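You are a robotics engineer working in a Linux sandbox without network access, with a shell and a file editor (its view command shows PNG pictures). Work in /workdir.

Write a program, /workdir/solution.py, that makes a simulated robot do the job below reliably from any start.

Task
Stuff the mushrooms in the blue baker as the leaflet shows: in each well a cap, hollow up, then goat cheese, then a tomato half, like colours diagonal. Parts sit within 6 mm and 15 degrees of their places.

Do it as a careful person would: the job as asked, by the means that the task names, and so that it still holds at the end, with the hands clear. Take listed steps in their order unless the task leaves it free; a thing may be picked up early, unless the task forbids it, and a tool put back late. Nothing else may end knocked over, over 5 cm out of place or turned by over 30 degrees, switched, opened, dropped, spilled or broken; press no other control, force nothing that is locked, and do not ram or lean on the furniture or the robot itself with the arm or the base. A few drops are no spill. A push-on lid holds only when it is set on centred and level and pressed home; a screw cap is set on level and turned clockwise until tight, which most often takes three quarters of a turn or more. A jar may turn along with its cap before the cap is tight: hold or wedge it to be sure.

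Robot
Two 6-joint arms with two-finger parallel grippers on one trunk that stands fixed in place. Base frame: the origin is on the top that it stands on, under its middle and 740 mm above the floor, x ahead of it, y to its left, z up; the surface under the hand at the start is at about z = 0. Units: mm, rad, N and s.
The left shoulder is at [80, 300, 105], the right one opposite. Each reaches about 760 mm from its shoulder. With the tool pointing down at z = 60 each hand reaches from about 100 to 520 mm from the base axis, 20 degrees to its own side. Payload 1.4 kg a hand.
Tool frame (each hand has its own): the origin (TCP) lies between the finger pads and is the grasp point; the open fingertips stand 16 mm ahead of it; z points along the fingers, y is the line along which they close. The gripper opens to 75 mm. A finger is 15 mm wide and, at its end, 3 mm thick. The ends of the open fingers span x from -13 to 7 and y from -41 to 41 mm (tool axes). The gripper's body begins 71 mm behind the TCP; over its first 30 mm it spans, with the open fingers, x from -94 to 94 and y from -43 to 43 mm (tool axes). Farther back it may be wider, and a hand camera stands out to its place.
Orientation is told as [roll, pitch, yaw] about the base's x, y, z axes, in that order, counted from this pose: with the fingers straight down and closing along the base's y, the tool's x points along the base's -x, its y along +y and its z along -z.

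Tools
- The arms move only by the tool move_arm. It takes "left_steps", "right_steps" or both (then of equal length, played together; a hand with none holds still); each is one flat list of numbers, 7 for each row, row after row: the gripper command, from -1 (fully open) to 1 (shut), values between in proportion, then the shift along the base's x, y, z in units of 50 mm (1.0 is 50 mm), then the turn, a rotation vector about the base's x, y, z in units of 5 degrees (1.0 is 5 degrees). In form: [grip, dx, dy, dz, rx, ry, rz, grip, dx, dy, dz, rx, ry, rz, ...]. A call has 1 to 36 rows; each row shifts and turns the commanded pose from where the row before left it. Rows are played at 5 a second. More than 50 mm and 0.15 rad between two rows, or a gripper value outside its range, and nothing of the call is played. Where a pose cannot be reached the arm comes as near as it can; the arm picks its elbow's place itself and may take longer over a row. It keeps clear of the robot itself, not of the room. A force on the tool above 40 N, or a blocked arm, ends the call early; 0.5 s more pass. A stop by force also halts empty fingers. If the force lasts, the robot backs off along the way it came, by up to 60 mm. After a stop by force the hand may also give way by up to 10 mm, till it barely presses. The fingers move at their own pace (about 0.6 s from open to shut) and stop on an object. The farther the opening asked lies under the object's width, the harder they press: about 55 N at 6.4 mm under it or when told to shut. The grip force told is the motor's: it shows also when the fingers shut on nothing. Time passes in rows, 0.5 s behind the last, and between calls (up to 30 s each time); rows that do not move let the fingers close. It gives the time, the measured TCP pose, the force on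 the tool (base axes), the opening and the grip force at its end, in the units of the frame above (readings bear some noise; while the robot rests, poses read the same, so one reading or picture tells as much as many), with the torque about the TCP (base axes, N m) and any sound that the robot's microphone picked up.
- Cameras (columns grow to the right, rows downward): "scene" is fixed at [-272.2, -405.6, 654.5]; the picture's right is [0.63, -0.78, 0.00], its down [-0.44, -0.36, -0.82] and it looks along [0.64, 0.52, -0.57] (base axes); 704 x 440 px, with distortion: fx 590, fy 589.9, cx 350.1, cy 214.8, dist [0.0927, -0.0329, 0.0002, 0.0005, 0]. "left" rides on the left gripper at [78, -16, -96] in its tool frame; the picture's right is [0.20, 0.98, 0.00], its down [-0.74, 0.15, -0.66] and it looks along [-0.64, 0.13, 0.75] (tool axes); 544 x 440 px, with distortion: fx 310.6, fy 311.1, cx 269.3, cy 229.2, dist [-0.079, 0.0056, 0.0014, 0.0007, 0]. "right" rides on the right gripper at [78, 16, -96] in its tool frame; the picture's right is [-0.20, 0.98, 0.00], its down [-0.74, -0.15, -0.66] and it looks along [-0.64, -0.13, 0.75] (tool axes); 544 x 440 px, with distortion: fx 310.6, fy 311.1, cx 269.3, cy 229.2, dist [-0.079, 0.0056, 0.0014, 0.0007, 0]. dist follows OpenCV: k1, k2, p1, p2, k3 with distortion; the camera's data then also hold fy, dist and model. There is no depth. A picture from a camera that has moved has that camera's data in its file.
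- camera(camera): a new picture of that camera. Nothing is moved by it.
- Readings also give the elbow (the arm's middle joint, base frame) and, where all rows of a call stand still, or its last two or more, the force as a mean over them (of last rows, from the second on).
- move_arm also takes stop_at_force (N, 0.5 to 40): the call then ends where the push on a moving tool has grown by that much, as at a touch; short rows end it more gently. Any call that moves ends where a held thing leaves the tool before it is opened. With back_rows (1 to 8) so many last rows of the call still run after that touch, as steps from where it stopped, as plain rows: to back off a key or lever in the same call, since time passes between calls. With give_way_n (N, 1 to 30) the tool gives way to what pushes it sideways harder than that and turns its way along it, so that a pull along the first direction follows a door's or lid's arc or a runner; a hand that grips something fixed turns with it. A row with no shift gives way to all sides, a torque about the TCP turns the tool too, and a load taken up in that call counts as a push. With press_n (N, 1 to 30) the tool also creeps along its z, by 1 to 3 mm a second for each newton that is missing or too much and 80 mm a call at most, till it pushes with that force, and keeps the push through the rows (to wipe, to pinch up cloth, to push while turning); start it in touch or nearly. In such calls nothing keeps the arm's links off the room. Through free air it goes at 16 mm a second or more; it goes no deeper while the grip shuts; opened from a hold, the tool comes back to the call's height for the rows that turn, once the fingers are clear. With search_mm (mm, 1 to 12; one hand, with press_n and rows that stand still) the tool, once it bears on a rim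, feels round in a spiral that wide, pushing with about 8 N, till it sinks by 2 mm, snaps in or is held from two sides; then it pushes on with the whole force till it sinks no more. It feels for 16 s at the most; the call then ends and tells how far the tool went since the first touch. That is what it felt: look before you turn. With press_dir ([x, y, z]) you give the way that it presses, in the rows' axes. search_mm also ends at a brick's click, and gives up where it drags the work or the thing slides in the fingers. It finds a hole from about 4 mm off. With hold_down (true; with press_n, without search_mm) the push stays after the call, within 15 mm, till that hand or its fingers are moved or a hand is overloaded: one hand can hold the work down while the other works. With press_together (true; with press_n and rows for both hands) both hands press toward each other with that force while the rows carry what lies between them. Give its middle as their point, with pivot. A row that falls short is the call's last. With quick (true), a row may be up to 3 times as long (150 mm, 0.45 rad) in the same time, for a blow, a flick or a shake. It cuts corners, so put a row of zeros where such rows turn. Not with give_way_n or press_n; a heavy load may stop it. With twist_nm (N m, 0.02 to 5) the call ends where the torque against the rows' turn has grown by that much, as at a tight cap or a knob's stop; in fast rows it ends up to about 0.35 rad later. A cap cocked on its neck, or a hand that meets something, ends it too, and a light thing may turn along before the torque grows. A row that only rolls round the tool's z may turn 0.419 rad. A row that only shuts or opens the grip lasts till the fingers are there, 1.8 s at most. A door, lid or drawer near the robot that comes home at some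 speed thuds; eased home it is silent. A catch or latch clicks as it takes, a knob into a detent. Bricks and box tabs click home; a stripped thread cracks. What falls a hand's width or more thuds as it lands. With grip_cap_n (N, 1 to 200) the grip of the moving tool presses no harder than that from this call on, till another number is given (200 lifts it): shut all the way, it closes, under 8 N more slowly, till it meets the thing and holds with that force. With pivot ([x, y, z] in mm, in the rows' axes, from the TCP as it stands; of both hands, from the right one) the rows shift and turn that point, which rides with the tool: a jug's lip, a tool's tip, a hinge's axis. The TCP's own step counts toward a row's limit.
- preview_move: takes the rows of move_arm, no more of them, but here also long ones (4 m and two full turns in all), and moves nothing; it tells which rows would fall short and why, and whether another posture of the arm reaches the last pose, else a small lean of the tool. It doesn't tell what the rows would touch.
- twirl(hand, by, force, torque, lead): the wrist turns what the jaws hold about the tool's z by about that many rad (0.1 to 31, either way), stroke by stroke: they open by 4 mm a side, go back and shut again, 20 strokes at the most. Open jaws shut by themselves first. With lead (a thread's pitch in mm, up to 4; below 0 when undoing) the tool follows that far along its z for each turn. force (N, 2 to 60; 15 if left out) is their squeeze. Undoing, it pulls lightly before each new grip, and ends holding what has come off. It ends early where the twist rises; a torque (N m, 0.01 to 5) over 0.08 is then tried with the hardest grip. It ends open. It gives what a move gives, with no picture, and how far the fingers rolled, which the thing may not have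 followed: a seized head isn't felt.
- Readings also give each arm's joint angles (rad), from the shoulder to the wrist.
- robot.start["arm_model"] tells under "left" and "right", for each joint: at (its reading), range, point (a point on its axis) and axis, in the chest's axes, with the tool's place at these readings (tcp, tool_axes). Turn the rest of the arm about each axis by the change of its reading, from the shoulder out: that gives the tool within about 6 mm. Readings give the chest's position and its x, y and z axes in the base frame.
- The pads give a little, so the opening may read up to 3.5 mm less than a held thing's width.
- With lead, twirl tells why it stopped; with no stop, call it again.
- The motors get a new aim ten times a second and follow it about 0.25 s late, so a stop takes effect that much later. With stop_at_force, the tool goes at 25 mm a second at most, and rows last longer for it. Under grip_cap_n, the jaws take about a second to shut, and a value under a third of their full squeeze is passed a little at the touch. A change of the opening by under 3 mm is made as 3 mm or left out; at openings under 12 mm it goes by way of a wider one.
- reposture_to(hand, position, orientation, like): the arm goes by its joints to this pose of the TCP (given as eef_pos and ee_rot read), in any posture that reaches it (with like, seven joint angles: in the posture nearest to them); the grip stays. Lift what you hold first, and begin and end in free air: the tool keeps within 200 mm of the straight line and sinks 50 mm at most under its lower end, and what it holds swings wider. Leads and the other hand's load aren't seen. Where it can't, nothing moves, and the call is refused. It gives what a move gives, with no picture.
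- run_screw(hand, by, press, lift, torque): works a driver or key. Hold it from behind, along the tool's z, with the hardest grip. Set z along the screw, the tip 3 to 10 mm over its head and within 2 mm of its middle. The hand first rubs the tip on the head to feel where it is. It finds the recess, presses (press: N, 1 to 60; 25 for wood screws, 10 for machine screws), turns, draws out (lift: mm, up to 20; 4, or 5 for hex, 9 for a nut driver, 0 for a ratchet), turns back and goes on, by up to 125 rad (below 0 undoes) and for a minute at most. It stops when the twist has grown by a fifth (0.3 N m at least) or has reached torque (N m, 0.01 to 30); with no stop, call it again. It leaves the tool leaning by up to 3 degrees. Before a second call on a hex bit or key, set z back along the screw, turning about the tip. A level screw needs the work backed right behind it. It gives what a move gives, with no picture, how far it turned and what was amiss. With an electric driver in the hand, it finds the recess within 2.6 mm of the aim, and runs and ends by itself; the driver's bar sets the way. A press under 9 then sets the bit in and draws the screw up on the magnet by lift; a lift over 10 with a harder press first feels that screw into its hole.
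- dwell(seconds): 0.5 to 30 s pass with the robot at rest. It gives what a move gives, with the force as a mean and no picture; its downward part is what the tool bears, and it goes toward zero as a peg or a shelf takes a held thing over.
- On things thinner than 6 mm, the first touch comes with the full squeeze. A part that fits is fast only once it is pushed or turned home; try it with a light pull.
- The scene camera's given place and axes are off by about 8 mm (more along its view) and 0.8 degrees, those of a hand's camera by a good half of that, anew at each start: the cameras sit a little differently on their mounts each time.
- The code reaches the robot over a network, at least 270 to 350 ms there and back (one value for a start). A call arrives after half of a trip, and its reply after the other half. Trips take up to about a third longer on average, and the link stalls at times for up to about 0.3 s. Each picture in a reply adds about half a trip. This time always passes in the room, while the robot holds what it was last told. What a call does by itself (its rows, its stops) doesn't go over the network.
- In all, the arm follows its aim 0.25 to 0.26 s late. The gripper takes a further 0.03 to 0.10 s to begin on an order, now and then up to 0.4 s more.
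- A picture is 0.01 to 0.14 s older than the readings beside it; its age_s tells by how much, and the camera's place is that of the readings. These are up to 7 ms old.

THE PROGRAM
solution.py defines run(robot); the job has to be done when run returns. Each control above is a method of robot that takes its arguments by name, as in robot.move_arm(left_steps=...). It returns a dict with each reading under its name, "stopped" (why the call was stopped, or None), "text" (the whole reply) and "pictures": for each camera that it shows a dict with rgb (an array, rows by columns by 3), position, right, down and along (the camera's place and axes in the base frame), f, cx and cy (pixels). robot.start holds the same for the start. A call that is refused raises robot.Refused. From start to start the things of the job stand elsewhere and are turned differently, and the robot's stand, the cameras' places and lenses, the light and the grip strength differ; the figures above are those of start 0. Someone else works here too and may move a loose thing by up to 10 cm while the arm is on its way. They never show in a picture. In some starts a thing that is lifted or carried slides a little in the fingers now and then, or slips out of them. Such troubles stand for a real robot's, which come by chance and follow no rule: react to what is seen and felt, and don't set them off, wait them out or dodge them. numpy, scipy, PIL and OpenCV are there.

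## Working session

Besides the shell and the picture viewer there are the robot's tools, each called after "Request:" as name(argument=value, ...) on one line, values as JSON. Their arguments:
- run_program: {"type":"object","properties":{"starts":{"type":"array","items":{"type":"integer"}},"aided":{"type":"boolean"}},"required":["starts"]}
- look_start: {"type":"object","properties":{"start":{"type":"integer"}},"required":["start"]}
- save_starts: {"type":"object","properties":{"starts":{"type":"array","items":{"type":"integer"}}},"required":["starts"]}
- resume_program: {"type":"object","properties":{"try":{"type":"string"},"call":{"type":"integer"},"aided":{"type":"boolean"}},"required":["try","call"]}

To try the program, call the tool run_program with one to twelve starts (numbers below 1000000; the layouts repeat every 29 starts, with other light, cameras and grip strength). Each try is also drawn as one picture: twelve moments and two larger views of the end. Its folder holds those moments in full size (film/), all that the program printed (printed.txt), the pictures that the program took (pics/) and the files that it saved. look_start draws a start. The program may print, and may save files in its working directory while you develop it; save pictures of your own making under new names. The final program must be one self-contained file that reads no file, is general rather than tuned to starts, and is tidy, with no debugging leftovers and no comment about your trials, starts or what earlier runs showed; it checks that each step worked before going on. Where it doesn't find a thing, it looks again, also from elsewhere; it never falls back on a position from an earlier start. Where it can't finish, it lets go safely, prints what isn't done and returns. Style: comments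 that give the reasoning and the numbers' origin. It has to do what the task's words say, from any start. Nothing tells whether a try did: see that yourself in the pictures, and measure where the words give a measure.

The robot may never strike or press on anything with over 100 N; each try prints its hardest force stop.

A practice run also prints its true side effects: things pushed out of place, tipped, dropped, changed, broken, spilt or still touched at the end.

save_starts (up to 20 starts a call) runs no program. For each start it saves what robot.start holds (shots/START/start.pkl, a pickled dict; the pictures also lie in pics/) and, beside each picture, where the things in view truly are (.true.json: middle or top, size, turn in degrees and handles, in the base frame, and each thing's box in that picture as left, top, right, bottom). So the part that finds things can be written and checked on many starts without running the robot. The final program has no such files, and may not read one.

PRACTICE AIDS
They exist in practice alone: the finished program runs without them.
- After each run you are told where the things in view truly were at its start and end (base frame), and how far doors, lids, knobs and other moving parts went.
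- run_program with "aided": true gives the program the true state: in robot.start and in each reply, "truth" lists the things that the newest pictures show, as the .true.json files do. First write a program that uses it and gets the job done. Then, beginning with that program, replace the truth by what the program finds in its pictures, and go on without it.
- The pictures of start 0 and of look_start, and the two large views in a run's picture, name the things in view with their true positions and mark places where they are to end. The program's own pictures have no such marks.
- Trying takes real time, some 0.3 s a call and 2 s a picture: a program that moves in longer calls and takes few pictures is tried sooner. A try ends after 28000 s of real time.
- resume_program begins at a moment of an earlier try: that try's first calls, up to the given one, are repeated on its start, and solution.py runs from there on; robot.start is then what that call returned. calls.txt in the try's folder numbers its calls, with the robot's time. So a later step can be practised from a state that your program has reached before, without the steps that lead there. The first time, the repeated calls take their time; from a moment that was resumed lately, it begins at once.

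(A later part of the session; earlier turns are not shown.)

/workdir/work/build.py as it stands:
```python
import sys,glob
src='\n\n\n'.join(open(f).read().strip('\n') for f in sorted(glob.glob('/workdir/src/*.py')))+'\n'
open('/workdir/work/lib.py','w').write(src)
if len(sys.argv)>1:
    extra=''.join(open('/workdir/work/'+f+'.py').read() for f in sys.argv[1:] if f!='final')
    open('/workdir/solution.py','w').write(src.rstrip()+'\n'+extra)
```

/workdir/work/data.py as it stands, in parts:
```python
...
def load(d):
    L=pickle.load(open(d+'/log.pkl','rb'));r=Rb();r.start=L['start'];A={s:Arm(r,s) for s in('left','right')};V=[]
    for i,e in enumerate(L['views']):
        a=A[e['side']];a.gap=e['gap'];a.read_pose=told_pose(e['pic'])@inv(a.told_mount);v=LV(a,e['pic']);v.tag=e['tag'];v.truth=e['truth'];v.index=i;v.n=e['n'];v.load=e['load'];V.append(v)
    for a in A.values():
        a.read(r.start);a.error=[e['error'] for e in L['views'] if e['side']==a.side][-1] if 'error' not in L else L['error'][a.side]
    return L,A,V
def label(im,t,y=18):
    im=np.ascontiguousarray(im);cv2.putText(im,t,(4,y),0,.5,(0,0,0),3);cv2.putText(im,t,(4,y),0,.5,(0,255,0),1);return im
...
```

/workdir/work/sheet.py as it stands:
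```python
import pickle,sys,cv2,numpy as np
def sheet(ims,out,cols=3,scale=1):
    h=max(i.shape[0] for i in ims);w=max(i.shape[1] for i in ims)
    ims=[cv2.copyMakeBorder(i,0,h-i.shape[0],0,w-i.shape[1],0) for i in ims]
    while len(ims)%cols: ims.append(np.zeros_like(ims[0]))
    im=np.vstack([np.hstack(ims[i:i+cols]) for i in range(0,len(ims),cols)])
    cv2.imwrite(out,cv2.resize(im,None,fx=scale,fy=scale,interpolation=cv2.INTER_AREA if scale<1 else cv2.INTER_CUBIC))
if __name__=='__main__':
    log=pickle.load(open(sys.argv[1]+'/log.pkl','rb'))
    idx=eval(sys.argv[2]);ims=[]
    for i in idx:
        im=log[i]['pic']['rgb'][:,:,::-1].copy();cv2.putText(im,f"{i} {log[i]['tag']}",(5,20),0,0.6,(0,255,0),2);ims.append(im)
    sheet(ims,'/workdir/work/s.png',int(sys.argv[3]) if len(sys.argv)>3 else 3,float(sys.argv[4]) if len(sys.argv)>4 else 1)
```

Request:
run_program(starts=[99,100,101,102,103,104,105,106,107,108,109,110], aided=false)

```text
start 99: the program ran to its end; ended at 830 s after 577 calls; force stops 0; side effects: none; picture: runs/030_start99/film.png
truly, at the start (base frame, mm): blue mushroom baker middle [294.0, 181.0, 8.0], turned -83.0 degrees; mushroom cap middle [183.0, 450.0, 12.0], turned -19.0 degrees; goat cheese round middle [463.0, -140.0, 10.0], turned -61.0 degrees; red tomato half middle [221.0, 15.0, 18.0], turned 130.0 degrees; mushroom cap middle [171.0, 218.0, 16.0], turned -97.0 degrees; goat cheese round middle [306.0, -71.0, 17.0], turned 96.0 degrees; yellow tomato half middle [395.0, 15.0, 18.0], turned 155.0 degrees; mushroom cap middle [273.0, 354.0, 24.0], turned -32.0 degrees; goat cheese round middle [92.0, 40.0, 10.0], turned 132.0 degrees; yellow tomato half middle [399.0, -135.0, 11.0], turned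 -13.0 degrees; mushroom cap middle [177.0, 355.0, 12.0], turned -101.0 degrees; goat cheese round middle [98.0, -96.0, 10.0], turned -13.0 degrees; red tomato half middle [243.0, -117.0, 11.0], turned 163.0 degrees; yellow probe lead middle [327.0, -289.0, 2.0]; red-tied lamb shank middle [343.0, -387.0, 32.0], turned 0.0 degrees; small maple board middle [320.0, 397.0, 6.0], turned -93.0 degrees
truly, at the end (base frame, mm): blue mushroom baker middle [294.0, 181.0, 8.0], turned -83.0 degrees; mushroom cap middle [341.0, 144.0, 18.0], turned -33.0 degrees; goat cheese round middle [247.0, 216.0, 31.0], turned -54.0 degrees; red tomato half middle [259.0, 134.0, 52.0], turned 175.0 degrees; mushroom cap middle [259.0, 134.0, 18.0], turned -125.0 degrees; goat cheese round middle [339.0, 144.0, 31.0], turned 104.0 degrees; yellow tomato half middle [341.0, 145.0, 52.0], turned 146.0 degrees; mushroom cap middle [331.0, 228.0, 18.0], turned -84.0 degrees; goat cheese round middle [257.0, 134.0, 31.0], turned 169.0 degrees; yellow tomato half middle [247.0, 218.0, 52.0], turned 17.0 degrees; mushroom cap middle [247.0, 217.0, 18.0], turned -168.0 degrees; goat cheese round middle [330.0, 228.0, 31.0], turned 55.0 degrees; red tomato half middle [330.0, 228.0, 52.0], turned -136.0 degrees; red-tied lamb shank middle [343.0, -387.0, 32.0], turned 0.0 degrees; yellow probe middle [197.0, -310.0, 6.0], turned 90.0 degrees; small maple board middle [320.0, 396.0, 6.0], turned -93.0 degrees
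Setback: the mushroom cap wasn't seen where it lay
All four mushrooms are stuffed.

start 100: the program ran to its end; ended at 668 s after 479 calls; force stops 0; side effects: none; picture: runs/030_start100/film.png
truly, at the start (base frame, mm): blue mushroom baker middle [330.0, 230.0, 8.0], turned -90.0 degrees; mushroom cap middle [181.0, 420.0, 12.0], turned -129.0 degrees; goat cheese round middle [170.0, 30.0, 14.0], turned 118.0 degrees; red tomato half middle [252.0, -20.0, 18.0], turned 27.0 degrees; mushroom cap middle [163.0, 134.0, 12.0], turned -115.0 degrees; goat cheese round middle [381.0, 105.0, 17.0], turned 24.0 degrees; yellow tomato half middle [85.0, -11.0, 11.0], turned 12.0 degrees; mushroom cap middle [451.0, 186.0, 17.0], turned 145.0 degrees; goat cheese round middle [440.0, 91.0, 17.0], turned -102.0 degrees; yellow tomato half middle [424.0, -57.0, 11.0], turned -96.0 degrees; mushroom cap middle [184.0, 275.0, 12.0], turned 115.0 degrees; goat cheese round middle [308.0, -90.0, 10.0], turned 31.0 degrees; red tomato half middle [500.0, -43.0, 11.0], turned -87.0 degrees; red-tied lamb shank middle [393.0, -337.0, 32.0], turned 0.0 degrees; yellow probe lead middle [377.0, -239.0, 2.0]; yellow-tied lamb shank middle [393.0, -405.0, 32.0], turned 0.0 degrees
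truly, at the end (base frame, mm): blue mushroom baker middle [330.0, 230.0, 8.0], turned -90.0 degrees; mushroom cap middle [287.0, 188.0, 18.0], turned -9.0 degrees; goat cheese round middle [288.0, 189.0, 31.0], turned 127.0 degrees; red tomato half middle [289.0, 187.0, 52.0], turned 57.0 degrees; mushroom cap middle [371.0, 271.0, 18.0], turned -69.0 degrees; goat cheese round middle [372.0, 188.0, 31.0], turned 54.0 degrees; yellow tomato half middle [288.0, 271.0, 52.0], turned 124.0 degrees; mushroom cap middle [371.0, 189.0, 18.0], turned 124.0 degrees; goat cheese round middle [370.0, 272.0, 31.0], turned -57.0 degrees; yellow tomato half middle [373.0, 189.0, 52.0], turned -59.0 degrees; mushroom cap middle [287.0, 271.0, 18.0], turned 137.0 degrees; goat cheese round middle [288.0, 271.0, 31.0], turned 91.0 degrees; red tomato half middle [372.0, 272.0, 52.0], turned 161.0 degrees; oven thermometer middle [232.0, -440.0, 16.0], turned -90.0 degrees; red-tied lamb shank middle [393.0, -337.0, 32.0], turned 0.0 degrees; yellow-tied lamb shank middle [393.0, -405.0, 32.0], turned 0.0 degrees
All four mushrooms are stuffed.

start 101: the program ran to its end; ended at 806 s after 554 calls; force stops 0; side effects: none; picture: runs/030_start101/film.png
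truly, at the start (base frame, mm): blue mushroom baker middle [278.0, 218.0, 8.0], turned -88.0 degrees; mushroom cap middle [303.0, 584.0, 18.0], turned -10.0 degrees; goat cheese round middle [468.0, 103.0, 17.0], turned -159.0 degrees; red tomato half middle [364.0, 60.0, 18.0], turned -144.0 degrees; mushroom cap middle [443.0, 578.0, 18.0], turned 9.0 degrees; goat cheese round middle [283.0, -34.0, 17.0], turned -166.0 degrees; yellow tomato half middle [298.0, 65.0, 18.0], turned -63.0 degrees; mushroom cap middle [208.0, 503.0, 19.0], turned 175.0 degrees; goat cheese round middle [430.0, 304.0, 10.0], turned -92.0 degrees; yellow tomato half middle [373.0, -96.0, 11.0], turned -22.0 degrees; mushroom cap middle [354.0, 386.0, 18.0], turned -14.0 degrees; goat cheese round middle [63.0, 156.0, 10.0], turned -138.0 degrees; red tomato half middle [112.0, -57.0, 11.0], turned 146.0 degrees; red-tied lamb shank middle [393.0, -337.0, 32.0], turned 0.0 degrees; yellow probe lead middle [377.0, -239.0, 2.0]; yellow-tied lamb shank middle [393.0, -405.0, 32.0], turned 0.0 degrees
truly, at the end (base frame, mm): blue mushroom baker middle [278.0, 218.0, 8.0], turned -88.0 degrees; mushroom cap middle [321.0, 177.0, 18.0], turned -122.0 degrees; goat cheese round middle [320.0, 178.0, 31.0], turned -134.0 degrees; red tomato half middle [318.0, 261.0, 52.0], turned -135.0 degrees; mushroom cap middle [237.0, 175.0, 18.0], turned 98.0 degrees; goat cheese round middle [236.0, 258.0, 31.0], turned -119.0 degrees; yellow tomato half middle [319.0, 177.0, 52.0], turned -53.0 degrees; mushroom cap middle [236.0, 259.0, 18.0], turned 37.0 degrees; goat cheese round middle [319.0, 262.0, 31.0], turned -89.0 degrees; yellow tomato half middle [235.0, 258.0, 52.0], turned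 10.0 degrees; mushroom cap middle [318.0, 261.0, 18.0], turned -8.0 degrees; goat cheese round middle [237.0, 175.0, 31.0], turned -31.0 degrees; red tomato half middle [238.0, 175.0, 52.0], turned -162.0 degrees; oven thermometer middle [232.0, -440.0, 16.0], turned -90.0 degrees; red-tied lamb shank middle [393.0, -337.0, 32.0], turned 0.0 degrees; yellow-tied lamb shank middle [393.0, -405.0, 32.0], turned 0.0 degrees
Setback: the red tomato half wasn't seen where it lay
All four mushrooms are stuffed.

start 102: the program ran to its end; ended at 775 s after 515 calls; force stops 0; side effects: none; picture: runs/030_start102/film.png
truly, at the start (base frame, mm): blue mushroom baker middle [363.0, 84.0, 8.0], turned -92.0 degrees; mushroom cap middle [166.0, 225.0, 12.0], turned 117.0 degrees; goat cheese round middle [55.0, -111.0, 10.0], turned -99.0 degrees; red tomato half middle [305.0, -138.0, 18.0], turned -11.0 degrees; mushroom cap middle [362.0, 301.0, 24.0], turned 173.0 degrees; yellow tomato half middle [426.0, -138.0, 18.0], turned -153.0 degrees; mushroom cap middle [286.0, 405.0, 16.0], turned 38.0 degrees; goat cheese round middle [205.0, 28.0, 10.0], turned 160.0 degrees; yellow tomato half middle [394.0, -217.0, 11.0], turned 174.0 degrees; mushroom cap middle [495.0, 340.0, 15.0], turned -97.0 degrees; goat cheese round middle [526.0, -212.0, 10.0], turned 32.0 degrees; red tomato half middle [115.0, 17.0, 11.0], turned 80.0 degrees; small maple board middle [357.0, 291.0, 6.0], turned -93.0 degrees; red probe lead middle [377.0, -309.0, 2.0]; yellow probe lead middle [377.0, -389.0, 2.0]; red probe middle [247.0, -330.0, 6.0], turned 90.0 degrees
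truly, at the end (base frame, mm): blue mushroom baker middle [363.0, 84.0, 8.0], turned -92.0 degrees; mushroom cap middle [319.0, 44.0, 18.0], turned 77.0 degrees; goat cheese round middle [405.0, 124.0, 31.0], turned -34.0 degrees; red tomato half middle [320.0, 44.0, 52.0], turned -29.0 degrees; mushroom cap middle [321.0, 126.0, 18.0], turned 102.0 degrees; goat cheese round middle [321.0, 126.0, 31.0], turned 148.0 degrees; yellow tomato half middle [404.0, 40.0, 52.0], turned -147.0 degrees; mushroom cap middle [403.0, 39.0, 18.0], turned -173.0 degrees; goat cheese round middle [320.0, 42.0, 31.0], turned -171.0 degrees; yellow tomato half middle [321.0, 127.0, 52.0], turned 75.0 degrees; mushroom cap middle [407.0, 125.0, 18.0], turned -97.0 degrees; goat cheese round middle [404.0, 40.0, 31.0], turned 74.0 degrees; red tomato half middle [405.0, 124.0, 52.0], turned -146.0 degrees; yellow plug middle [231.0, -370.0, 6.0], turned 90.0 degrees; red probe middle [247.0, -330.0, 6.0], turned 90.0 degrees; yellow probe middle [247.0, -410.0, 6.0], turned 90.0 degrees
All four mushrooms are stuffed.

start 103: the program ran to its end; ended at 721 s after 496 calls; force stops 0; side effects: none; picture: runs/030_start103/film.png
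truly, at the start (base frame, mm): blue mushroom baker middle [330.0, 80.0, 8.0], turned -90.0 degrees; mushroom cap middle [419.0, 393.0, 12.0], turned 132.0 degrees; goat cheese round middle [306.0, -141.0, 17.0], turned 38.0 degrees; red tomato half middle [181.0, -75.0, 14.0], turned -162.0 degrees; mushroom cap middle [289.0, 289.0, 24.0], turned 0.0 degrees; goat cheese round middle [335.0, -46.0, 17.0], turned -76.0 degrees; yellow tomato half middle [459.0, -46.0, 18.0], turned 106.0 degrees; mushroom cap middle [235.0, 382.0, 12.0], turned 18.0 degrees; goat cheese round middle [341.0, -251.0, 10.0], turned 97.0 degrees; yellow tomato half middle [186.0, -244.0, 11.0], turned -57.0 degrees; mushroom cap middle [160.0, 214.0, 12.0], turned 174.0 degrees; goat cheese round middle [179.0, 50.0, 10.0], turned 128.0 degrees; red tomato half middle [111.0, 89.0, 11.0], turned -10.0 degrees; small maple board middle [361.0, 282.0, 6.0], turned -96.0 degrees; red probe lead middle [377.0, -309.0, 2.0]; yellow probe lead middle [377.0, -389.0, 2.0]
truly, at the end (base frame, mm): blue mushroom baker middle [330.0, 80.0, 8.0], turned -90.0 degrees; mushroom cap middle [288.0, 38.0, 18.0], turned 80.0 degrees; goat cheese round middle [372.0, 40.0, 31.0], turned 6.0 degrees; red tomato half middle [290.0, 39.0, 52.0], turned -140.0 degrees; mushroom cap middle [288.0, 121.0, 18.0], turned -8.0 degrees; goat cheese round middle [289.0, 38.0, 31.0], turned -76.0 degrees; yellow tomato half middle [373.0, 40.0, 52.0], turned 135.0 degrees; mushroom cap middle [373.0, 38.0, 18.0], turned -132.0 degrees; goat cheese round middle [371.0, 121.0, 31.0], turned 82.0 degrees; yellow tomato half middle [288.0, 122.0, 52.0], turned -71.0 degrees; mushroom cap middle [371.0, 121.0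, 18.0], turned -149.0 degrees; goat cheese round middle [289.0, 122.0, 31.0], turned 173.0 degrees; red tomato half middle [371.0, 123.0, 52.0], turned 117.0 degrees; red probe middle [247.0, -330.0, 6.0], turned 90.0 degrees; yellow plug middle [231.0, -370.0, 6.0], turned 90.0 degrees; yellow probe middle [247.0, -410.0, 6.0], turned 90.0 degrees
All four mushrooms are stuffed.

start 104: the program ran to its end; ended at 706 s after 486 calls; force stops 0; side effects: none; picture: runs/030_start104/film.png
truly, at the start (base frame, mm): blue mushroom baker middle [330.0, 280.0, 8.0], turned -90.0 degrees; mushroom cap middle [135.0, 415.0, 12.0], turned 45.0 degrees; goat cheese round middle [501.0, -29.0, 10.0], turned 85.0 degrees; red tomato half middle [442.0, 81.0, 18.0], turned -123.0 degrees; mushroom cap middle [435.0, 209.0, 16.0], turned -70.0 degrees; goat cheese round middle [168.0, 336.0, 10.0], turned 10.0 degrees; yellow tomato half middle [384.0, 105.0, 18.0], turned 122.0 degrees; mushroom cap middle [115.0, 497.0, 18.0], turned -68.0 degrees; goat cheese round middle [384.0, -40.0, 10.0], turned 60.0 degrees; yellow tomato half middle [280.0, 128.0, 18.0], turned -96.0 degrees; mushroom cap middle [331.0, 480.0, 24.0], turned 0.0 degrees; goat cheese round middle [170.0, 275.0, 10.0], turned -124.0 degrees; red tomato half middle [92.0, 21.0, 11.0], turned -125.0 degrees; red-tied lamb shank middle [393.0, -287.0, 32.0], turned 0.0 degrees; yellow-tied lamb shank middle [393.0, -355.0, 32.0], turned 0.0 degrees; roasting tin middle [390.0, -390.0, 14.0], turned -90.0 degrees
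truly, at the end (base frame, mm): blue mushroom baker middle [330.0, 280.0, 8.0], turned -90.0 degrees; mushroom cap middle [288.0, 238.0, 18.0], turned -41.0 degrees; goat cheese round middle [372.0, 323.0, 31.0], turned 138.0 degrees; red tomato half middle [372.0, 323.0, 52.0], turned -92.0 degrees; mushroom cap middle [372.0, 239.0, 18.0], turned -47.0 degrees; goat cheese round middle [288.0, 322.0, 31.0], turned 24.0 degrees; yellow tomato half middle [288.0, 324.0, 52.0], turned 152.0 degrees; mushroom cap middle [289.0, 322.0, 18.0], turned 14.0 degrees; goat cheese round middle [372.0, 239.0, 31.0], turned 82.0 degrees; yellow tomato half middle [373.0, 238.0, 52.0], turned -80.0 degrees; mushroom cap middle [372.0, 324.0, 18.0], turned -22.0 degrees; goat cheese round middle [288.0, 238.0, 31.0], turned -146.0 degrees; red tomato half middle [288.0, 238.0, 52.0], turned 110.0 degrees; oven thermometer middle [232.0, -390.0, 16.0], turned -90.0 degrees; yellow-tied lamb shank middle [393.0, -355.0, 32.0], turned 0.0 degrees; green-tied lamb shank middle [393.0, -423.0, 32.0], turned 0.0 degrees
All four mushrooms are stuffed.

start 105: the program ran to its end; ended at 730 s after 501 calls; force stops 0; side effects: none; picture: runs/030_start105/film.png
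truly, at the start (base frame, mm): blue mushroom baker middle [317.0, 81.0, 8.0], turned -92.0 degrees; mushroom cap middle [447.0, 367.0, 24.0], turned 148.0 degrees; goat cheese round middle [450.0, -85.0, 17.0], turned -175.0 degrees; red tomato half middle [162.0, 132.0, 11.0], turned -9.0 degrees; mushroom cap middle [186.0, 7.0, 12.0], turned 168.0 degrees; goat cheese round middle [108.0, 66.0, 10.0], turned 4.0 degrees; yellow tomato half middle [311.0, -222.0, 15.0], turned 111.0 degrees; mushroom cap middle [313.0, 420.0, 24.0], turned 123.0 degrees; goat cheese round middle [460.0, -199.0, 17.0], turned -38.0 degrees; yellow tomato half middle [197.0, -141.0, 18.0], turned -55.0 degrees; mushroom cap middle [167.0, 227.0, 12.0], turned 95.0 degrees; goat cheese round middle [72.0, -124.0, 10.0], turned -72.0 degrees; red tomato half middle [328.0, -90.0, 18.0], turned -61.0 degrees; small maple board middle [345.0, 324.0, 6.0], turned -102.0 degrees; red probe lead middle [377.0, -309.0, 2.0]; yellow probe lead middle [377.0, -389.0, 2.0]
truly, at the end (base frame, mm): blue mushroom baker middle [317.0, 81.0, 8.0], turned -92.0 degrees; mushroom cap middle [277.0, 123.0, 18.0], turned 132.0 degrees; goat cheese round middle [357.0, 38.0, 31.0], turned -162.0 degrees; red tomato half middle [272.0, 42.0, 52.0], turned 5.0 degrees; mushroom cap middle [273.0, 41.0, 18.0], turned 128.0 degrees; goat cheese round middle [273.0, 41.0, 31.0], turned -28.0 degrees; yellow tomato half middle [277.0, 125.0, 52.0], turned 150.0 degrees; mushroom cap middle [356.0, 38.0, 18.0], turned 23.0 degrees; goat cheese round middle [278.0, 123.0, 31.0], turned 5.0 degrees; yellow tomato half middle [356.0, 38.0, 52.0], turned -102.0 degrees; mushroom cap middle [360.0, 121.0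, 18.0], turned 70.0 degrees; goat cheese round middle [361.0, 121.0, 31.0], turned -21.0 degrees; red tomato half middle [359.0, 121.0, 52.0], turned -40.0 degrees; red probe middle [247.0, -330.0, 6.0], turned 90.0 degrees; yellow plug middle [231.0, -370.0, 6.0], turned 90.0 degrees; yellow probe middle [247.0, -410.0, 6.0], turned 90.0 degrees
All four mushrooms are stuffed.

start 106: the program ran to its end; ended at 784 s after 520 calls; force stops 0; side effects: none; picture: runs/030_start106/film.png
truly, at the start (base frame, mm): blue mushroom baker middle [309.0, 104.0, 8.0], turned -98.0 degrees; mushroom cap middle [425.0, 406.0, 16.0], turned 163.0 degrees; goat cheese round middle [296.0, -200.0, 14.0], turned 47.0 degrees; red tomato half middle [285.0, -58.0, 18.0], turned -84.0 degrees; mushroom cap middle [416.0, 188.0, 17.0], turned -131.0 degrees; goat cheese round middle [457.0, -98.0, 17.0], turned 152.0 degrees; yellow tomato half middle [135.0, 82.0, 11.0], turned -147.0 degrees; mushroom cap middle [306.0, 433.0, 12.0], turned 8.0 degrees; goat cheese round middle [454.0, -232.0, 10.0], turned 179.0 degrees; yellow tomato half middle [138.0, -55.0, 11.0], turned -121.0 degrees; mushroom cap middle [417.0, 309.0, 24.0], turned 140.0 degrees; goat cheese round middle [70.0, -102.0, 10.0], turned 167.0 degrees; red tomato half middle [143.0, -142.0, 11.0], turned 105.0 degrees; red probe lead middle [377.0, -309.0, 2.0]; small maple board middle [340.0, 310.0, 6.0], turned -98.0 degrees; yellow probe lead middle [377.0, -389.0, 2.0]
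truly, at the end (base frame, mm): blue mushroom baker middle [309.0, 104.0, 8.0], turned -98.0 degrees; mushroom cap middle [346.0, 55.0, 18.0], turned -56.0 degrees; goat cheese round middle [260.0, 70.0, 31.0], turned 70.0 degrees; red tomato half middle [262.0, 69.0, 52.0], turned -77.0 degrees; mushroom cap middle [261.0, 70.0, 18.0], turned 116.0 degrees; goat cheese round middle [346.0, 56.0, 31.0], turned -179.0 degrees; yellow tomato half middle [274.0, 152.0, 52.0], turned -116.0 degrees; mushroom cap middle [358.0, 138.0, 18.0], turned 82.0 degrees; goat cheese round middle [358.0, 139.0, 31.0], turned -166.0 degrees; yellow tomato half middle [346.0, 56.0, 52.0], turned -40.0 degrees; mushroom cap middle [273.0, 152.0, 18.0], turned 101.0 degrees; goat cheese round middle [273.0, 151.0, 31.0], turned -141.0 degrees; red tomato half middle [358.0, 138.0, 52.0], turned 157.0 degrees; red probe middle [247.0, -330.0, 6.0], turned 90.0 degrees; yellow plug middle [231.0, -370.0, 6.0], turned 90.0 degrees; yellow probe middle [247.0, -410.0, 6.0], turned 90.0 degrees
Setback: the mushroom cap wasn't seen where it lay
All four mushrooms are stuffed.

start 107: the program ran to its end; ended at 777 s after 538 calls; force stops 0; side effects: none; picture: runs/030_start107/film.png
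truly, at the start (base frame, mm): blue mushroom baker middle [330.0, 180.0, 8.0], turned -90.0 degrees; goat cheese round middle [338.0, -163.0, 10.0], turned 169.0 degrees; red tomato half middle [305.0, -32.0, 18.0], turned -169.0 degrees; mushroom cap middle [372.0, 328.0, 24.0], turned 66.0 degrees; goat cheese round middle [386.0, 30.0, 17.0], turned 143.0 degrees; yellow tomato half middle [467.0, 68.0, 15.0], turned 105.0 degrees; mushroom cap middle [177.0, 161.0, 12.0], turned 17.0 degrees; goat cheese round middle [186.0, -135.0, 10.0], turned -2.0 degrees; yellow tomato half middle [149.0, 91.0, 11.0], turned 81.0 degrees; mushroom cap middle [190.0, 505.0, 18.0], turned 177.0 degrees; goat cheese round middle [301.0, 54.0, 17.0], turned 16.0 degrees; red tomato half middle [154.0, 237.0, 11.0], turned 74.0 degrees; yellow probe lead middle [377.0, -289.0, 2.0]; red-tied lamb shank middle [393.0, -387.0, 32.0], turned 0.0 degrees; red probe lead middle [377.0, -209.0, 2.0]; yellow-tied lamb shank middle [393.0, -455.0, 32.0], turned 0.0 degrees
truly, at the end (base frame, mm): blue mushroom baker middle [330.0, 180.0, 8.0], turned -90.0 degrees; mushroom cap middle [289.0, 221.0, 18.0], turned 3.0 degrees; goat cheese round middle [371.0, 222.0, 31.0], turned -161.0 degrees; red tomato half middle [372.0, 222.0, 52.0], turned -132.0 degrees; mushroom cap middle [372.0, 222.0, 18.0], turned 66.0 degrees; goat cheese round middle [373.0, 137.0, 31.0], turned 166.0 degrees; yellow tomato half middle [373.0, 140.0, 52.0], turned 98.0 degrees; mushroom cap middle [289.0, 138.0, 18.0], turned 39.0 degrees; goat cheese round middle [289.0, 221.0, 31.0], turned 59.0 degrees; yellow tomato half middle [288.0, 222.0, 52.0], turned 148.0 degrees; mushroom cap middle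 [372.0, 138.0, 18.0], turned 107.0 degrees; goat cheese round middle [289.0, 139.0, 31.0], turned 31.0 degrees; red tomato half middle [290.0, 138.0, 52.0], turned 104.0 degrees; yellow probe middle [247.0, -310.0, 6.0], turned 90.0 degrees; small maple board middle [301.0, 413.0, 6.0], turned -99.0 degrees; red-tied lamb shank middle [393.0, -387.0, 32.0], turned 0.0 degrees
All four mushrooms are stuffed.

start 108: the program ran to its end; ended at 1187 s after 798 calls; force stops 0; side effects: none; picture: runs/030_start108/film.png
truly, at the start (base frame, mm): blue mushroom baker middle [325.0, 176.0, 8.0], turned -89.0 degrees; mushroom cap middle [220.0, 268.0, 15.0], turned 165.0 degrees; goat cheese round middle [112.0, -130.0, 10.0], turned 159.0 degrees; red tomato half middle [459.0, -40.0, 18.0], turned 161.0 degrees; mushroom cap middle [442.0, 357.0, 18.0], turned 23.0 degrees; goat cheese round middle [578.0, -42.0, 10.0], turned -48.0 degrees; yellow tomato half middle [109.0, -2.0, 11.0], turned -102.0 degrees; mushroom cap middle [181.0, 489.0, 12.0], turned -75.0 degrees; goat cheese round middle [327.0, -82.0, 17.0], turned 27.0 degrees; yellow tomato half middle [373.0, -154.0, 11.0], turned 74.0 degrees; mushroom cap middle [200.0, 70.0, 16.0], turned 117.0 degrees; goat cheese round middle [489.0, -154.0, 10.0], turned 43.0 degrees; red tomato half middle [406.0, -73.0, 18.0], turned -110.0 degrees; yellow probe lead middle [377.0, -289.0, 2.0]; red-tied lamb shank middle [393.0, -387.0, 32.0], turned 0.0 degrees; red probe lead middle [377.0, -209.0, 2.0]
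truly, at the end (base frame, mm): blue mushroom baker middle [325.0, 176.0, 8.0], turned -89.0 degrees; mushroom cap middle [365.0, 219.0, 18.0], turned -133.0 degrees; goat cheese round middle [284.0, 219.0, 31.0], turned -26.0 degrees; red tomato half middle [284.0, 135.0, 52.0], turned 51.0 degrees; mushroom cap middle [283.0, 134.0, 18.0], turned -1.0 degrees; goat cheese round middle [284.0, 136.0, 31.0], turned -138.0 degrees; yellow tomato half middle [368.0, 134.0, 52.0], turned -55.0 degrees; mushroom cap middle [282.0, 217.0, 18.0], turned -148.0 degrees; goat cheese round middle [368.0, 135.0, 31.0], turned 59.0 degrees; yellow tomato half middle [373.0, -154.0, 11.0], turned 74.0 degrees; mushroom cap middle [367.0, 133.0, 18.0], turned 132.0 degrees; goat cheese round middle [365.0, 219.0, 31.0], turned 67.0 degrees; red tomato half middle [365.0, 218.0, 52.0], turned -79.0 degrees; yellow probe middle [247.0, -310.0, 6.0], turned 90.0 degrees; small maple board middle [306.0, 394.0, 6.0], turned -78.0 degrees; yellow plug middle [231.0, -270.0, 6.0], turned 90.0 degrees
Setback: the mushroom cap wasn't seen where it lay
Setback: the goat cheese wasn't seen where it lay
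Setback: the fingers don't get round the goat cheese
Setback: the goat cheese wasn't seen where it lay
Setback: the goat cheese wasn't seen where it lay
Setback: the fingers don't get round the yellow tomato half
Setback: the fingers don't get round the yellow tomato half
Setback: the fingers don't get round the yellow tomato half
Setback: the yellow tomato half wasn't seen where it lay
Setback: the fingers don't get round the yellow tomato half
Setback: the fingers don't get round the yellow tomato half
Setback: the yellow tomato half wasn't seen where it lay
Setback: the fingers don't get round the yellow tomato half
Setback: the yellow tomato half wasn't seen where it lay
Setback: the fingers don't get round the yellow tomato half
Setback: the fingers don't get round the yellow tomato half
Setback: the fingers don't get round the yellow tomato half
Setback: the yellow tomato half wasn't seen where it lay
Setback: the yellow tomato half wasn't seen where it lay
Not done: the near left well lacks its yellow tomato half.

start 109: the program ran to its end; ended at 963 s after 587 calls; force stops 0; side effects: none; picture: runs/030_start109/film.png
truly, at the start (base frame, mm): blue mushroom baker middle [330.0, 180.0, 8.0], turned -90.0 degrees; mushroom cap middle [453.0, 313.0, 18.0], turned -78.0 degrees; goat cheese round middle [293.0, 56.0, 17.0], turned -68.0 degrees; red tomato half middle [383.0, -55.0, 18.0], turned -11.0 degrees; mushroom cap middle [161.0, 199.0, 12.0], turned -34.0 degrees; goat cheese round middle [461.0, 24.0, 17.0], turned -149.0 degrees; yellow tomato half middle [332.0, -137.0, 11.0], turned 104.0 degrees; mushroom cap middle [174.0, 287.0, 12.0], turned 10.0 degrees; goat cheese round middle [271.0, -119.0, 10.0],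 turned 1.0 degrees; yellow tomato half middle [155.0, 124.0, 11.0], turned -73.0 degrees; mushroom cap middle [365.0, 528.0, 12.0], turned -26.0 degrees; goat cheese round middle [401.0, -161.0, 10.0], turned -67.0 degrees; red tomato half middle [72.0, 38.0, 11.0], turned -180.0 degrees; yellow probe lead middle [377.0, -289.0, 2.0]; red-tied lamb shank middle [393.0, -387.0, 32.0], turned 0.0 degrees; red probe lead middle [377.0, -209.0, 2.0]
truly, at the end (base frame, mm): blue mushroom baker middle [330.0, 180.0, 8.0], turned -90.0 degrees; mushroom cap middle [288.0, 138.0, 18.0], turned -130.0 degrees; goat cheese round middle [286.0, 221.0, 31.0], turned -76.0 degrees; red tomato half middle [375.0, 223.0, 52.0], turned 17.0 degrees; mushroom cap middle [287.0, 222.0, 18.0], turned -32.0 degrees; goat cheese round middle [373.0, 138.0, 31.0], turned -126.0 degrees; yellow tomato half middle [371.0, 139.0, 52.0], turned 163.0 degrees; mushroom cap middle [373.0, 137.0, 18.0], turned 33.0 degrees; goat cheese round middle [374.0, 222.0, 31.0], turned 54.0 degrees; yellow tomato half middle [289.0, 222.0, 52.0], turned 39.0 degrees; mushroom cap middle [372.0, 223.0, 18.0], turned -78.0 degrees; goat cheese round middle [289.0, 139.0, 31.0], turned -59.0 degrees; red tomato half middle [288.0, 138.0, 52.0], turned 151.0 degrees; yellow probe middle [247.0, -310.0, 6.0], turned 90.0 degrees; small maple board middle [330.0, 388.0, 6.0], turned -90.0 degrees; yellow plug middle [231.0, -270.0, 6.0], turned 90.0 degrees
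Setback: stopped in row 3 (left hand): the held thing left the tool; the commanded pose is now the measured one
Setback: no mushroom cap is to be seen
Setback: the goat cheese wasn't seen where it lay
Setback: the goat cheese wasn't seen where it lay
Setback: the goat cheese wasn't seen where it lay
Setback: the yellow tomato half wasn't seen where it lay
Setback: the red tomato half wasn't seen where it lay
All four mushrooms are stuffed.

start 110: the program ran to its end; ended at 786 s after 572 calls; force stops 0; side effects: none; picture: runs/030_start110/film.png
truly, at the start (base frame, mm): blue mushroom baker middle [330.0, 180.0, 8.0], turned -90.0 degrees; mushroom cap middle [438.0, 518.0, 12.0], turned 92.0 degrees; goat cheese round middle [369.0, 54.0, 17.0], turned -14.0 degrees; red tomato half middle [183.0, -25.0, 14.0], turned -143.0 degrees; mushroom cap middle [247.0, 361.0, 24.0], turned -154.0 degrees; goat cheese round middle [254.0, -142.0, 10.0], turned -38.0 degrees; yellow tomato half middle [531.0, -135.0, 11.0], turned 105.0 degrees; mushroom cap middle [343.0, 477.0, 24.0], turned -74.0 degrees; goat cheese round middle [423.0, -80.0, 17.0], turned 138.0 degrees; yellow tomato half middle [343.0, -157.0, 11.0], turned 150.0 degrees; mushroom cap middle [200.0, 244.0, 12.0], turned -3.0 degrees; goat cheese round middle [305.0, 28.0, 17.0], turned 6.0 degrees; red tomato half middle [164.0, 167.0, 11.0], turned 98.0 degrees; yellow probe lead middle [377.0, -289.0, 2.0]; red-tied lamb shank middle [393.0, -387.0, 32.0], turned 0.0 degrees; red probe lead middle [377.0, -209.0, 2.0]
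truly, at the end (base frame, mm): blue mushroom baker middle [330.0, 180.0, 8.0], turned -90.0 degrees; mushroom cap middle [288.0, 139.0, 18.0], turned 18.0 degrees; goat cheese round middle [373.0, 137.0, 31.0], turned 8.0 degrees; red tomato half middle [372.0, 222.0, 52.0], turned -88.0 degrees; mushroom cap middle [372.0, 222.0, 18.0], turned 161.0 degrees; goat cheese round middle [289.0, 222.0, 31.0], turned 35.0 degrees; yellow tomato half middle [370.0, 135.0, 52.0], turned -150.0 degrees; mushroom cap middle [371.0, 138.0, 18.0], turned -156.0 degrees; goat cheese round middle [371.0, 223.0, 31.0], turned -162.0 degrees; yellow tomato half middle [290.0, 222.0, 52.0], turned 180.0 degrees; mushroom cap middle [288.0, 222.0, 18.0], turned 34.0 degrees; goat cheese round middle [287.0, 139.0, 31.0], turned 21.0 degrees; red tomato half middle [287.0, 138.0, 52.0], turned 90.0 degrees; yellow probe middle [247.0, -310.0, 6.0], turned 90.0 degrees; small maple board middle [298.0, 434.0, 6.0], turned -98.0 degrees; red-tied lamb shank middle [393.0, -387.0, 32.0], turned 0.0 degrees
Setback: the red tomato half wasn't seen where it lay
All four mushrooms are stuffed.
```

```bash
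cd /workdir; cp solution.py work/final_v1.py; ls runs/030_start108 runs/030_start108/pics | head -30; wc runs/030_start108/calls.txt; sed -n 600,615p runs/030_start108/calls.txt | cut -c1-300
```

```text
runs/030_start108:
calls.txt
film
film.png
pics
printed.txt
solution.py

runs/030_start108/pics:
000_left.json
000_left.png
000_right.json
000_right.png
000_scene.json
000_scene.png
003_left.json
003_left.png
006_left.json
006_left.png
008_left.json
008_left.png
010_left.json
010_left.png
013_left.json
013_left.png
015_left.json
015_left.png
017_left.json
017_left.png
020_left.json
  798  3192 16474 runs/030_start108/calls.txt
600 884.7 s move_arm
601 886.2 s move_arm
602 888.1 s move_arm
603 891.0 s move_arm
604 891.3 s camera
605 896.8 s move_arm
606 897.1 s camera
607 898.9 s move_arm
608 899.4 s preview_move
609 901.5 s move_arm
610 901.9 s camera
611 903.7 s move_arm
612 905.2 s move_arm
613 905.5 s camera
614 906.8 s move_arm
615 907.8 s move_arm
```

View /workdir/runs/030_start108/film.png

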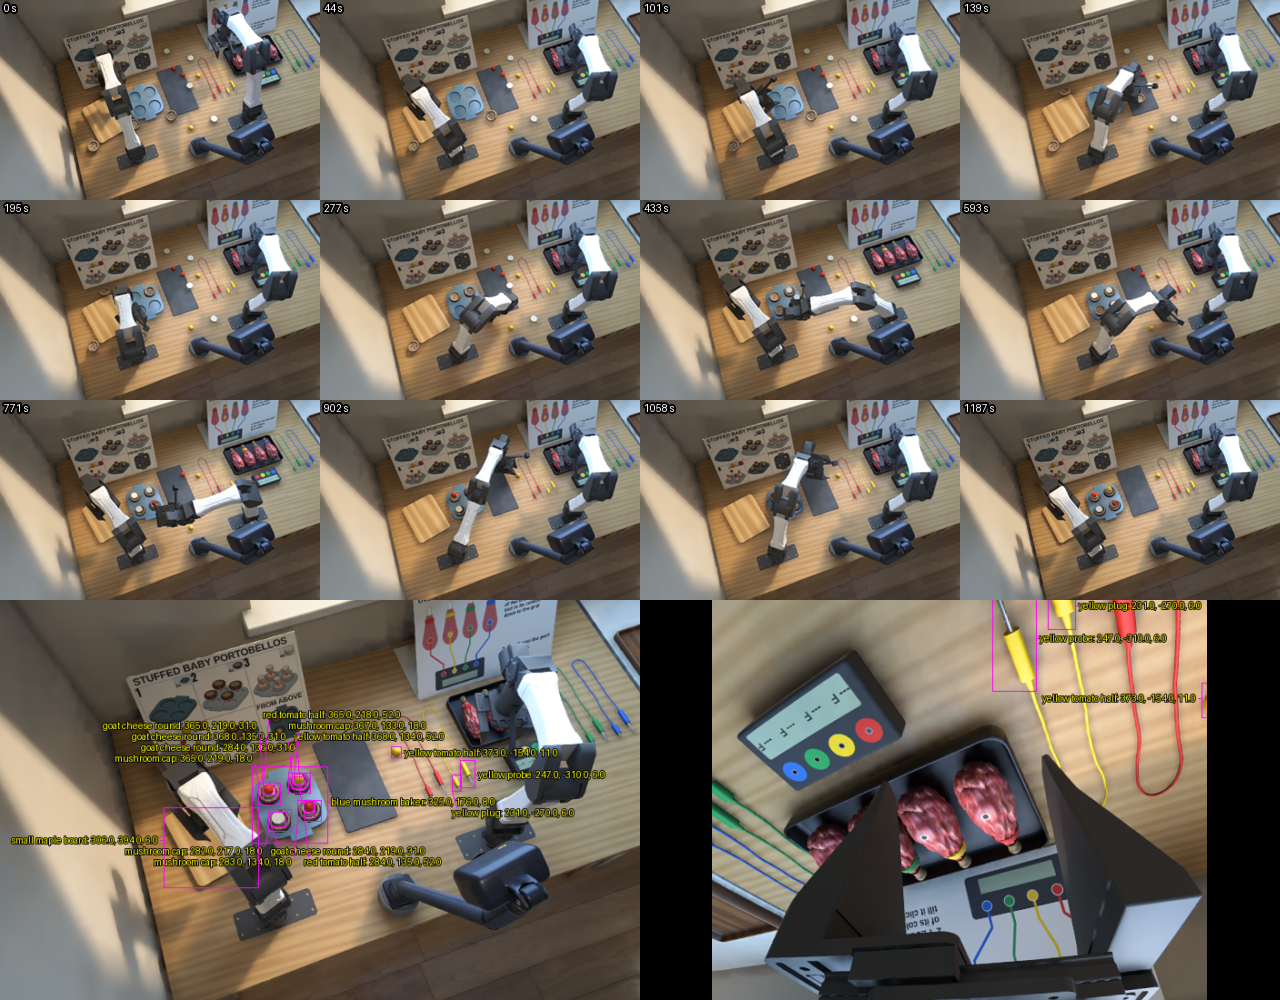

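```bash
cd /workdir/work; export OMP_NUM_THREADS=1 OPENBLAS_NUM_THREADS=1; cat ../runs/030_start108/pics/613_left.json | head -c 700; echo; ls ../runs/030_start108/pics/*.png | sed 's/.*\///; s/.png//' | tail -62 | tr '\n' ' '; sed -n 604,660p ../runs/030_start108/calls.txt | awk '{printf "%s:%s ",$1,substr($4,1,4)}'
cat > v2.py <<'EOF'
from data import *
import json
r=sys.argv[1];ims=[]
for i in eval(sys.argv[2]):
    f=glob.glob(f'../runs/{r}/pics/{i:03d}_*.png')[0];j=json.load(open(f[:-3]+'json'))
    ims.append(label(cv2.imread(f),f'{i} {f.split("_")[-1][:-4]} {np.round(j["position"])}'))
sheet(ims,'/workdir/work/s.png',int(sys.argv[3]),float(sys.argv[4]))
EOF
```

```text
{"position": [59.0, -47.4, 135.7], "right": [-0.6089, 0.7926, -0.0311], "down": [0.69, 0.5486, 0.4721], "along": [0.3913, 0.266, -0.881], "f": 310.6, "cx": 269.3, "cy": 229.2, "fy": 311.1, "dist": [-0.079, 0.0056, 0.0014, 0.0007, 0], "model": "radial", "age_s": 0.027}
604_left 606_left 610_left 613_left 621_left 628_left 633_left 639_left 641_left 645_left 648_left 655_left 657_left 662_left 665_left 672_left 674_left 678_left 681_left 690_left 692_left 697_left 700_left 704_left 706_left 710_left 713_left 719_left 721_left 725_left 728_left 736_left 738_left 742_left 747_left 749_left 753_left 756_left 766_left 769_left 773_left 776_left 780_left 782_left 786_left 789_left 795_left 797_left 801_left 804_left 814_left 816_left 820_left 823_left 829_left 831_left 835_left 840_left 842_left 846_left 850_left 854_left 604:came 605:move 606:came 607:move 608:prev 609:move 610:came 611:move 612:move 613:came 614:move 615:move 616:move 617:move 618:move 619:move 620:came 621:move 622:came 623:move 624:prev 625:move 626:came 627:move 628:move 629:came 630:move 631:move 632:move 633:move 634:move 635:move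 636:move 637:move 638:came 639:move 640:came 641:move 642:prev 643:move 644:came 645:move 646:move 647:came 648:move 649:move 650:move 651:came 652:move 653:came 654:move 655:prev 656:move 657:came 658:move 659:move 660:came 
```

```bash
cd /workdir/work; export OMP_NUM_THREADS=1 OPENBLAS_NUM_THREADS=1; python3 v2.py 030_start108 "[657,662,665,674,678,681,692,697,700,706,710,713]" 3 0.85
```

```text
(no output)
```

View /workdir/work/s.png

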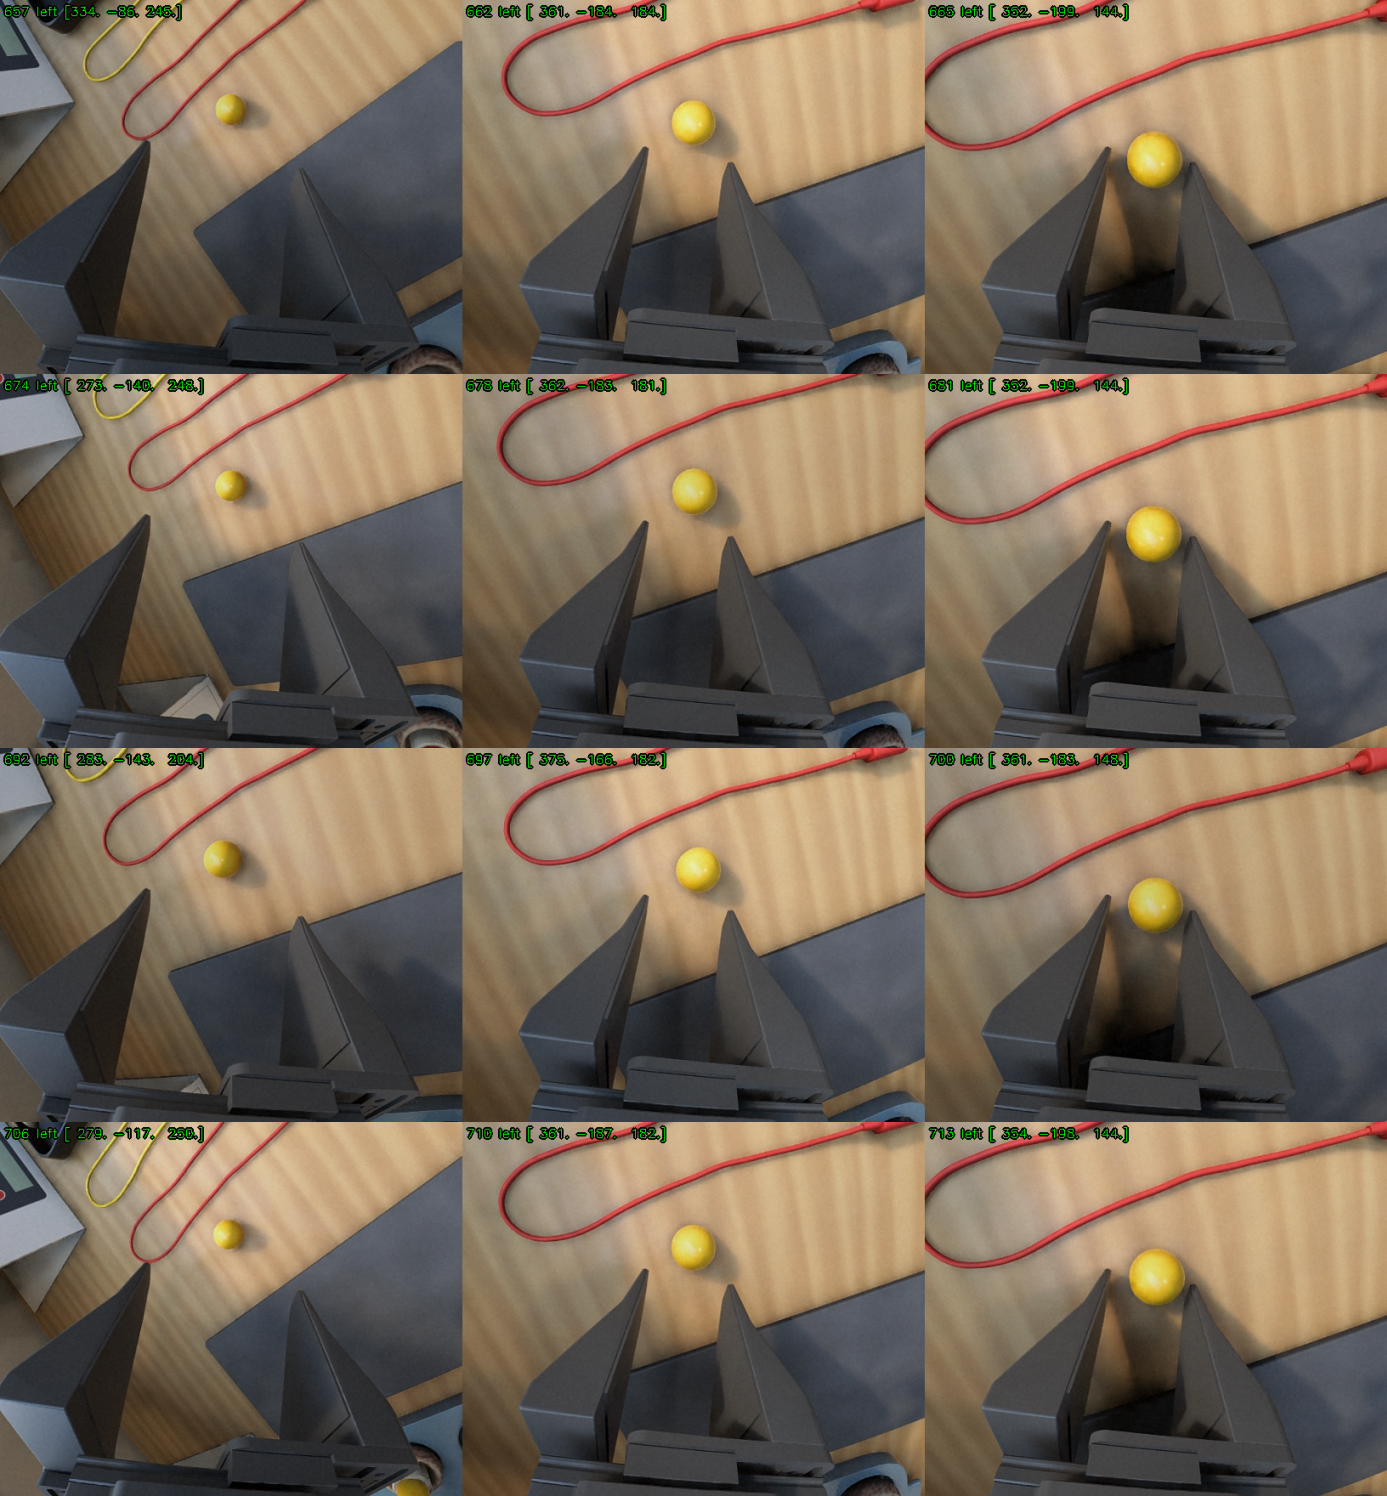

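```bash
cd /workdir; python3 work/build.py devlog g2
```

```text
(no output)
```

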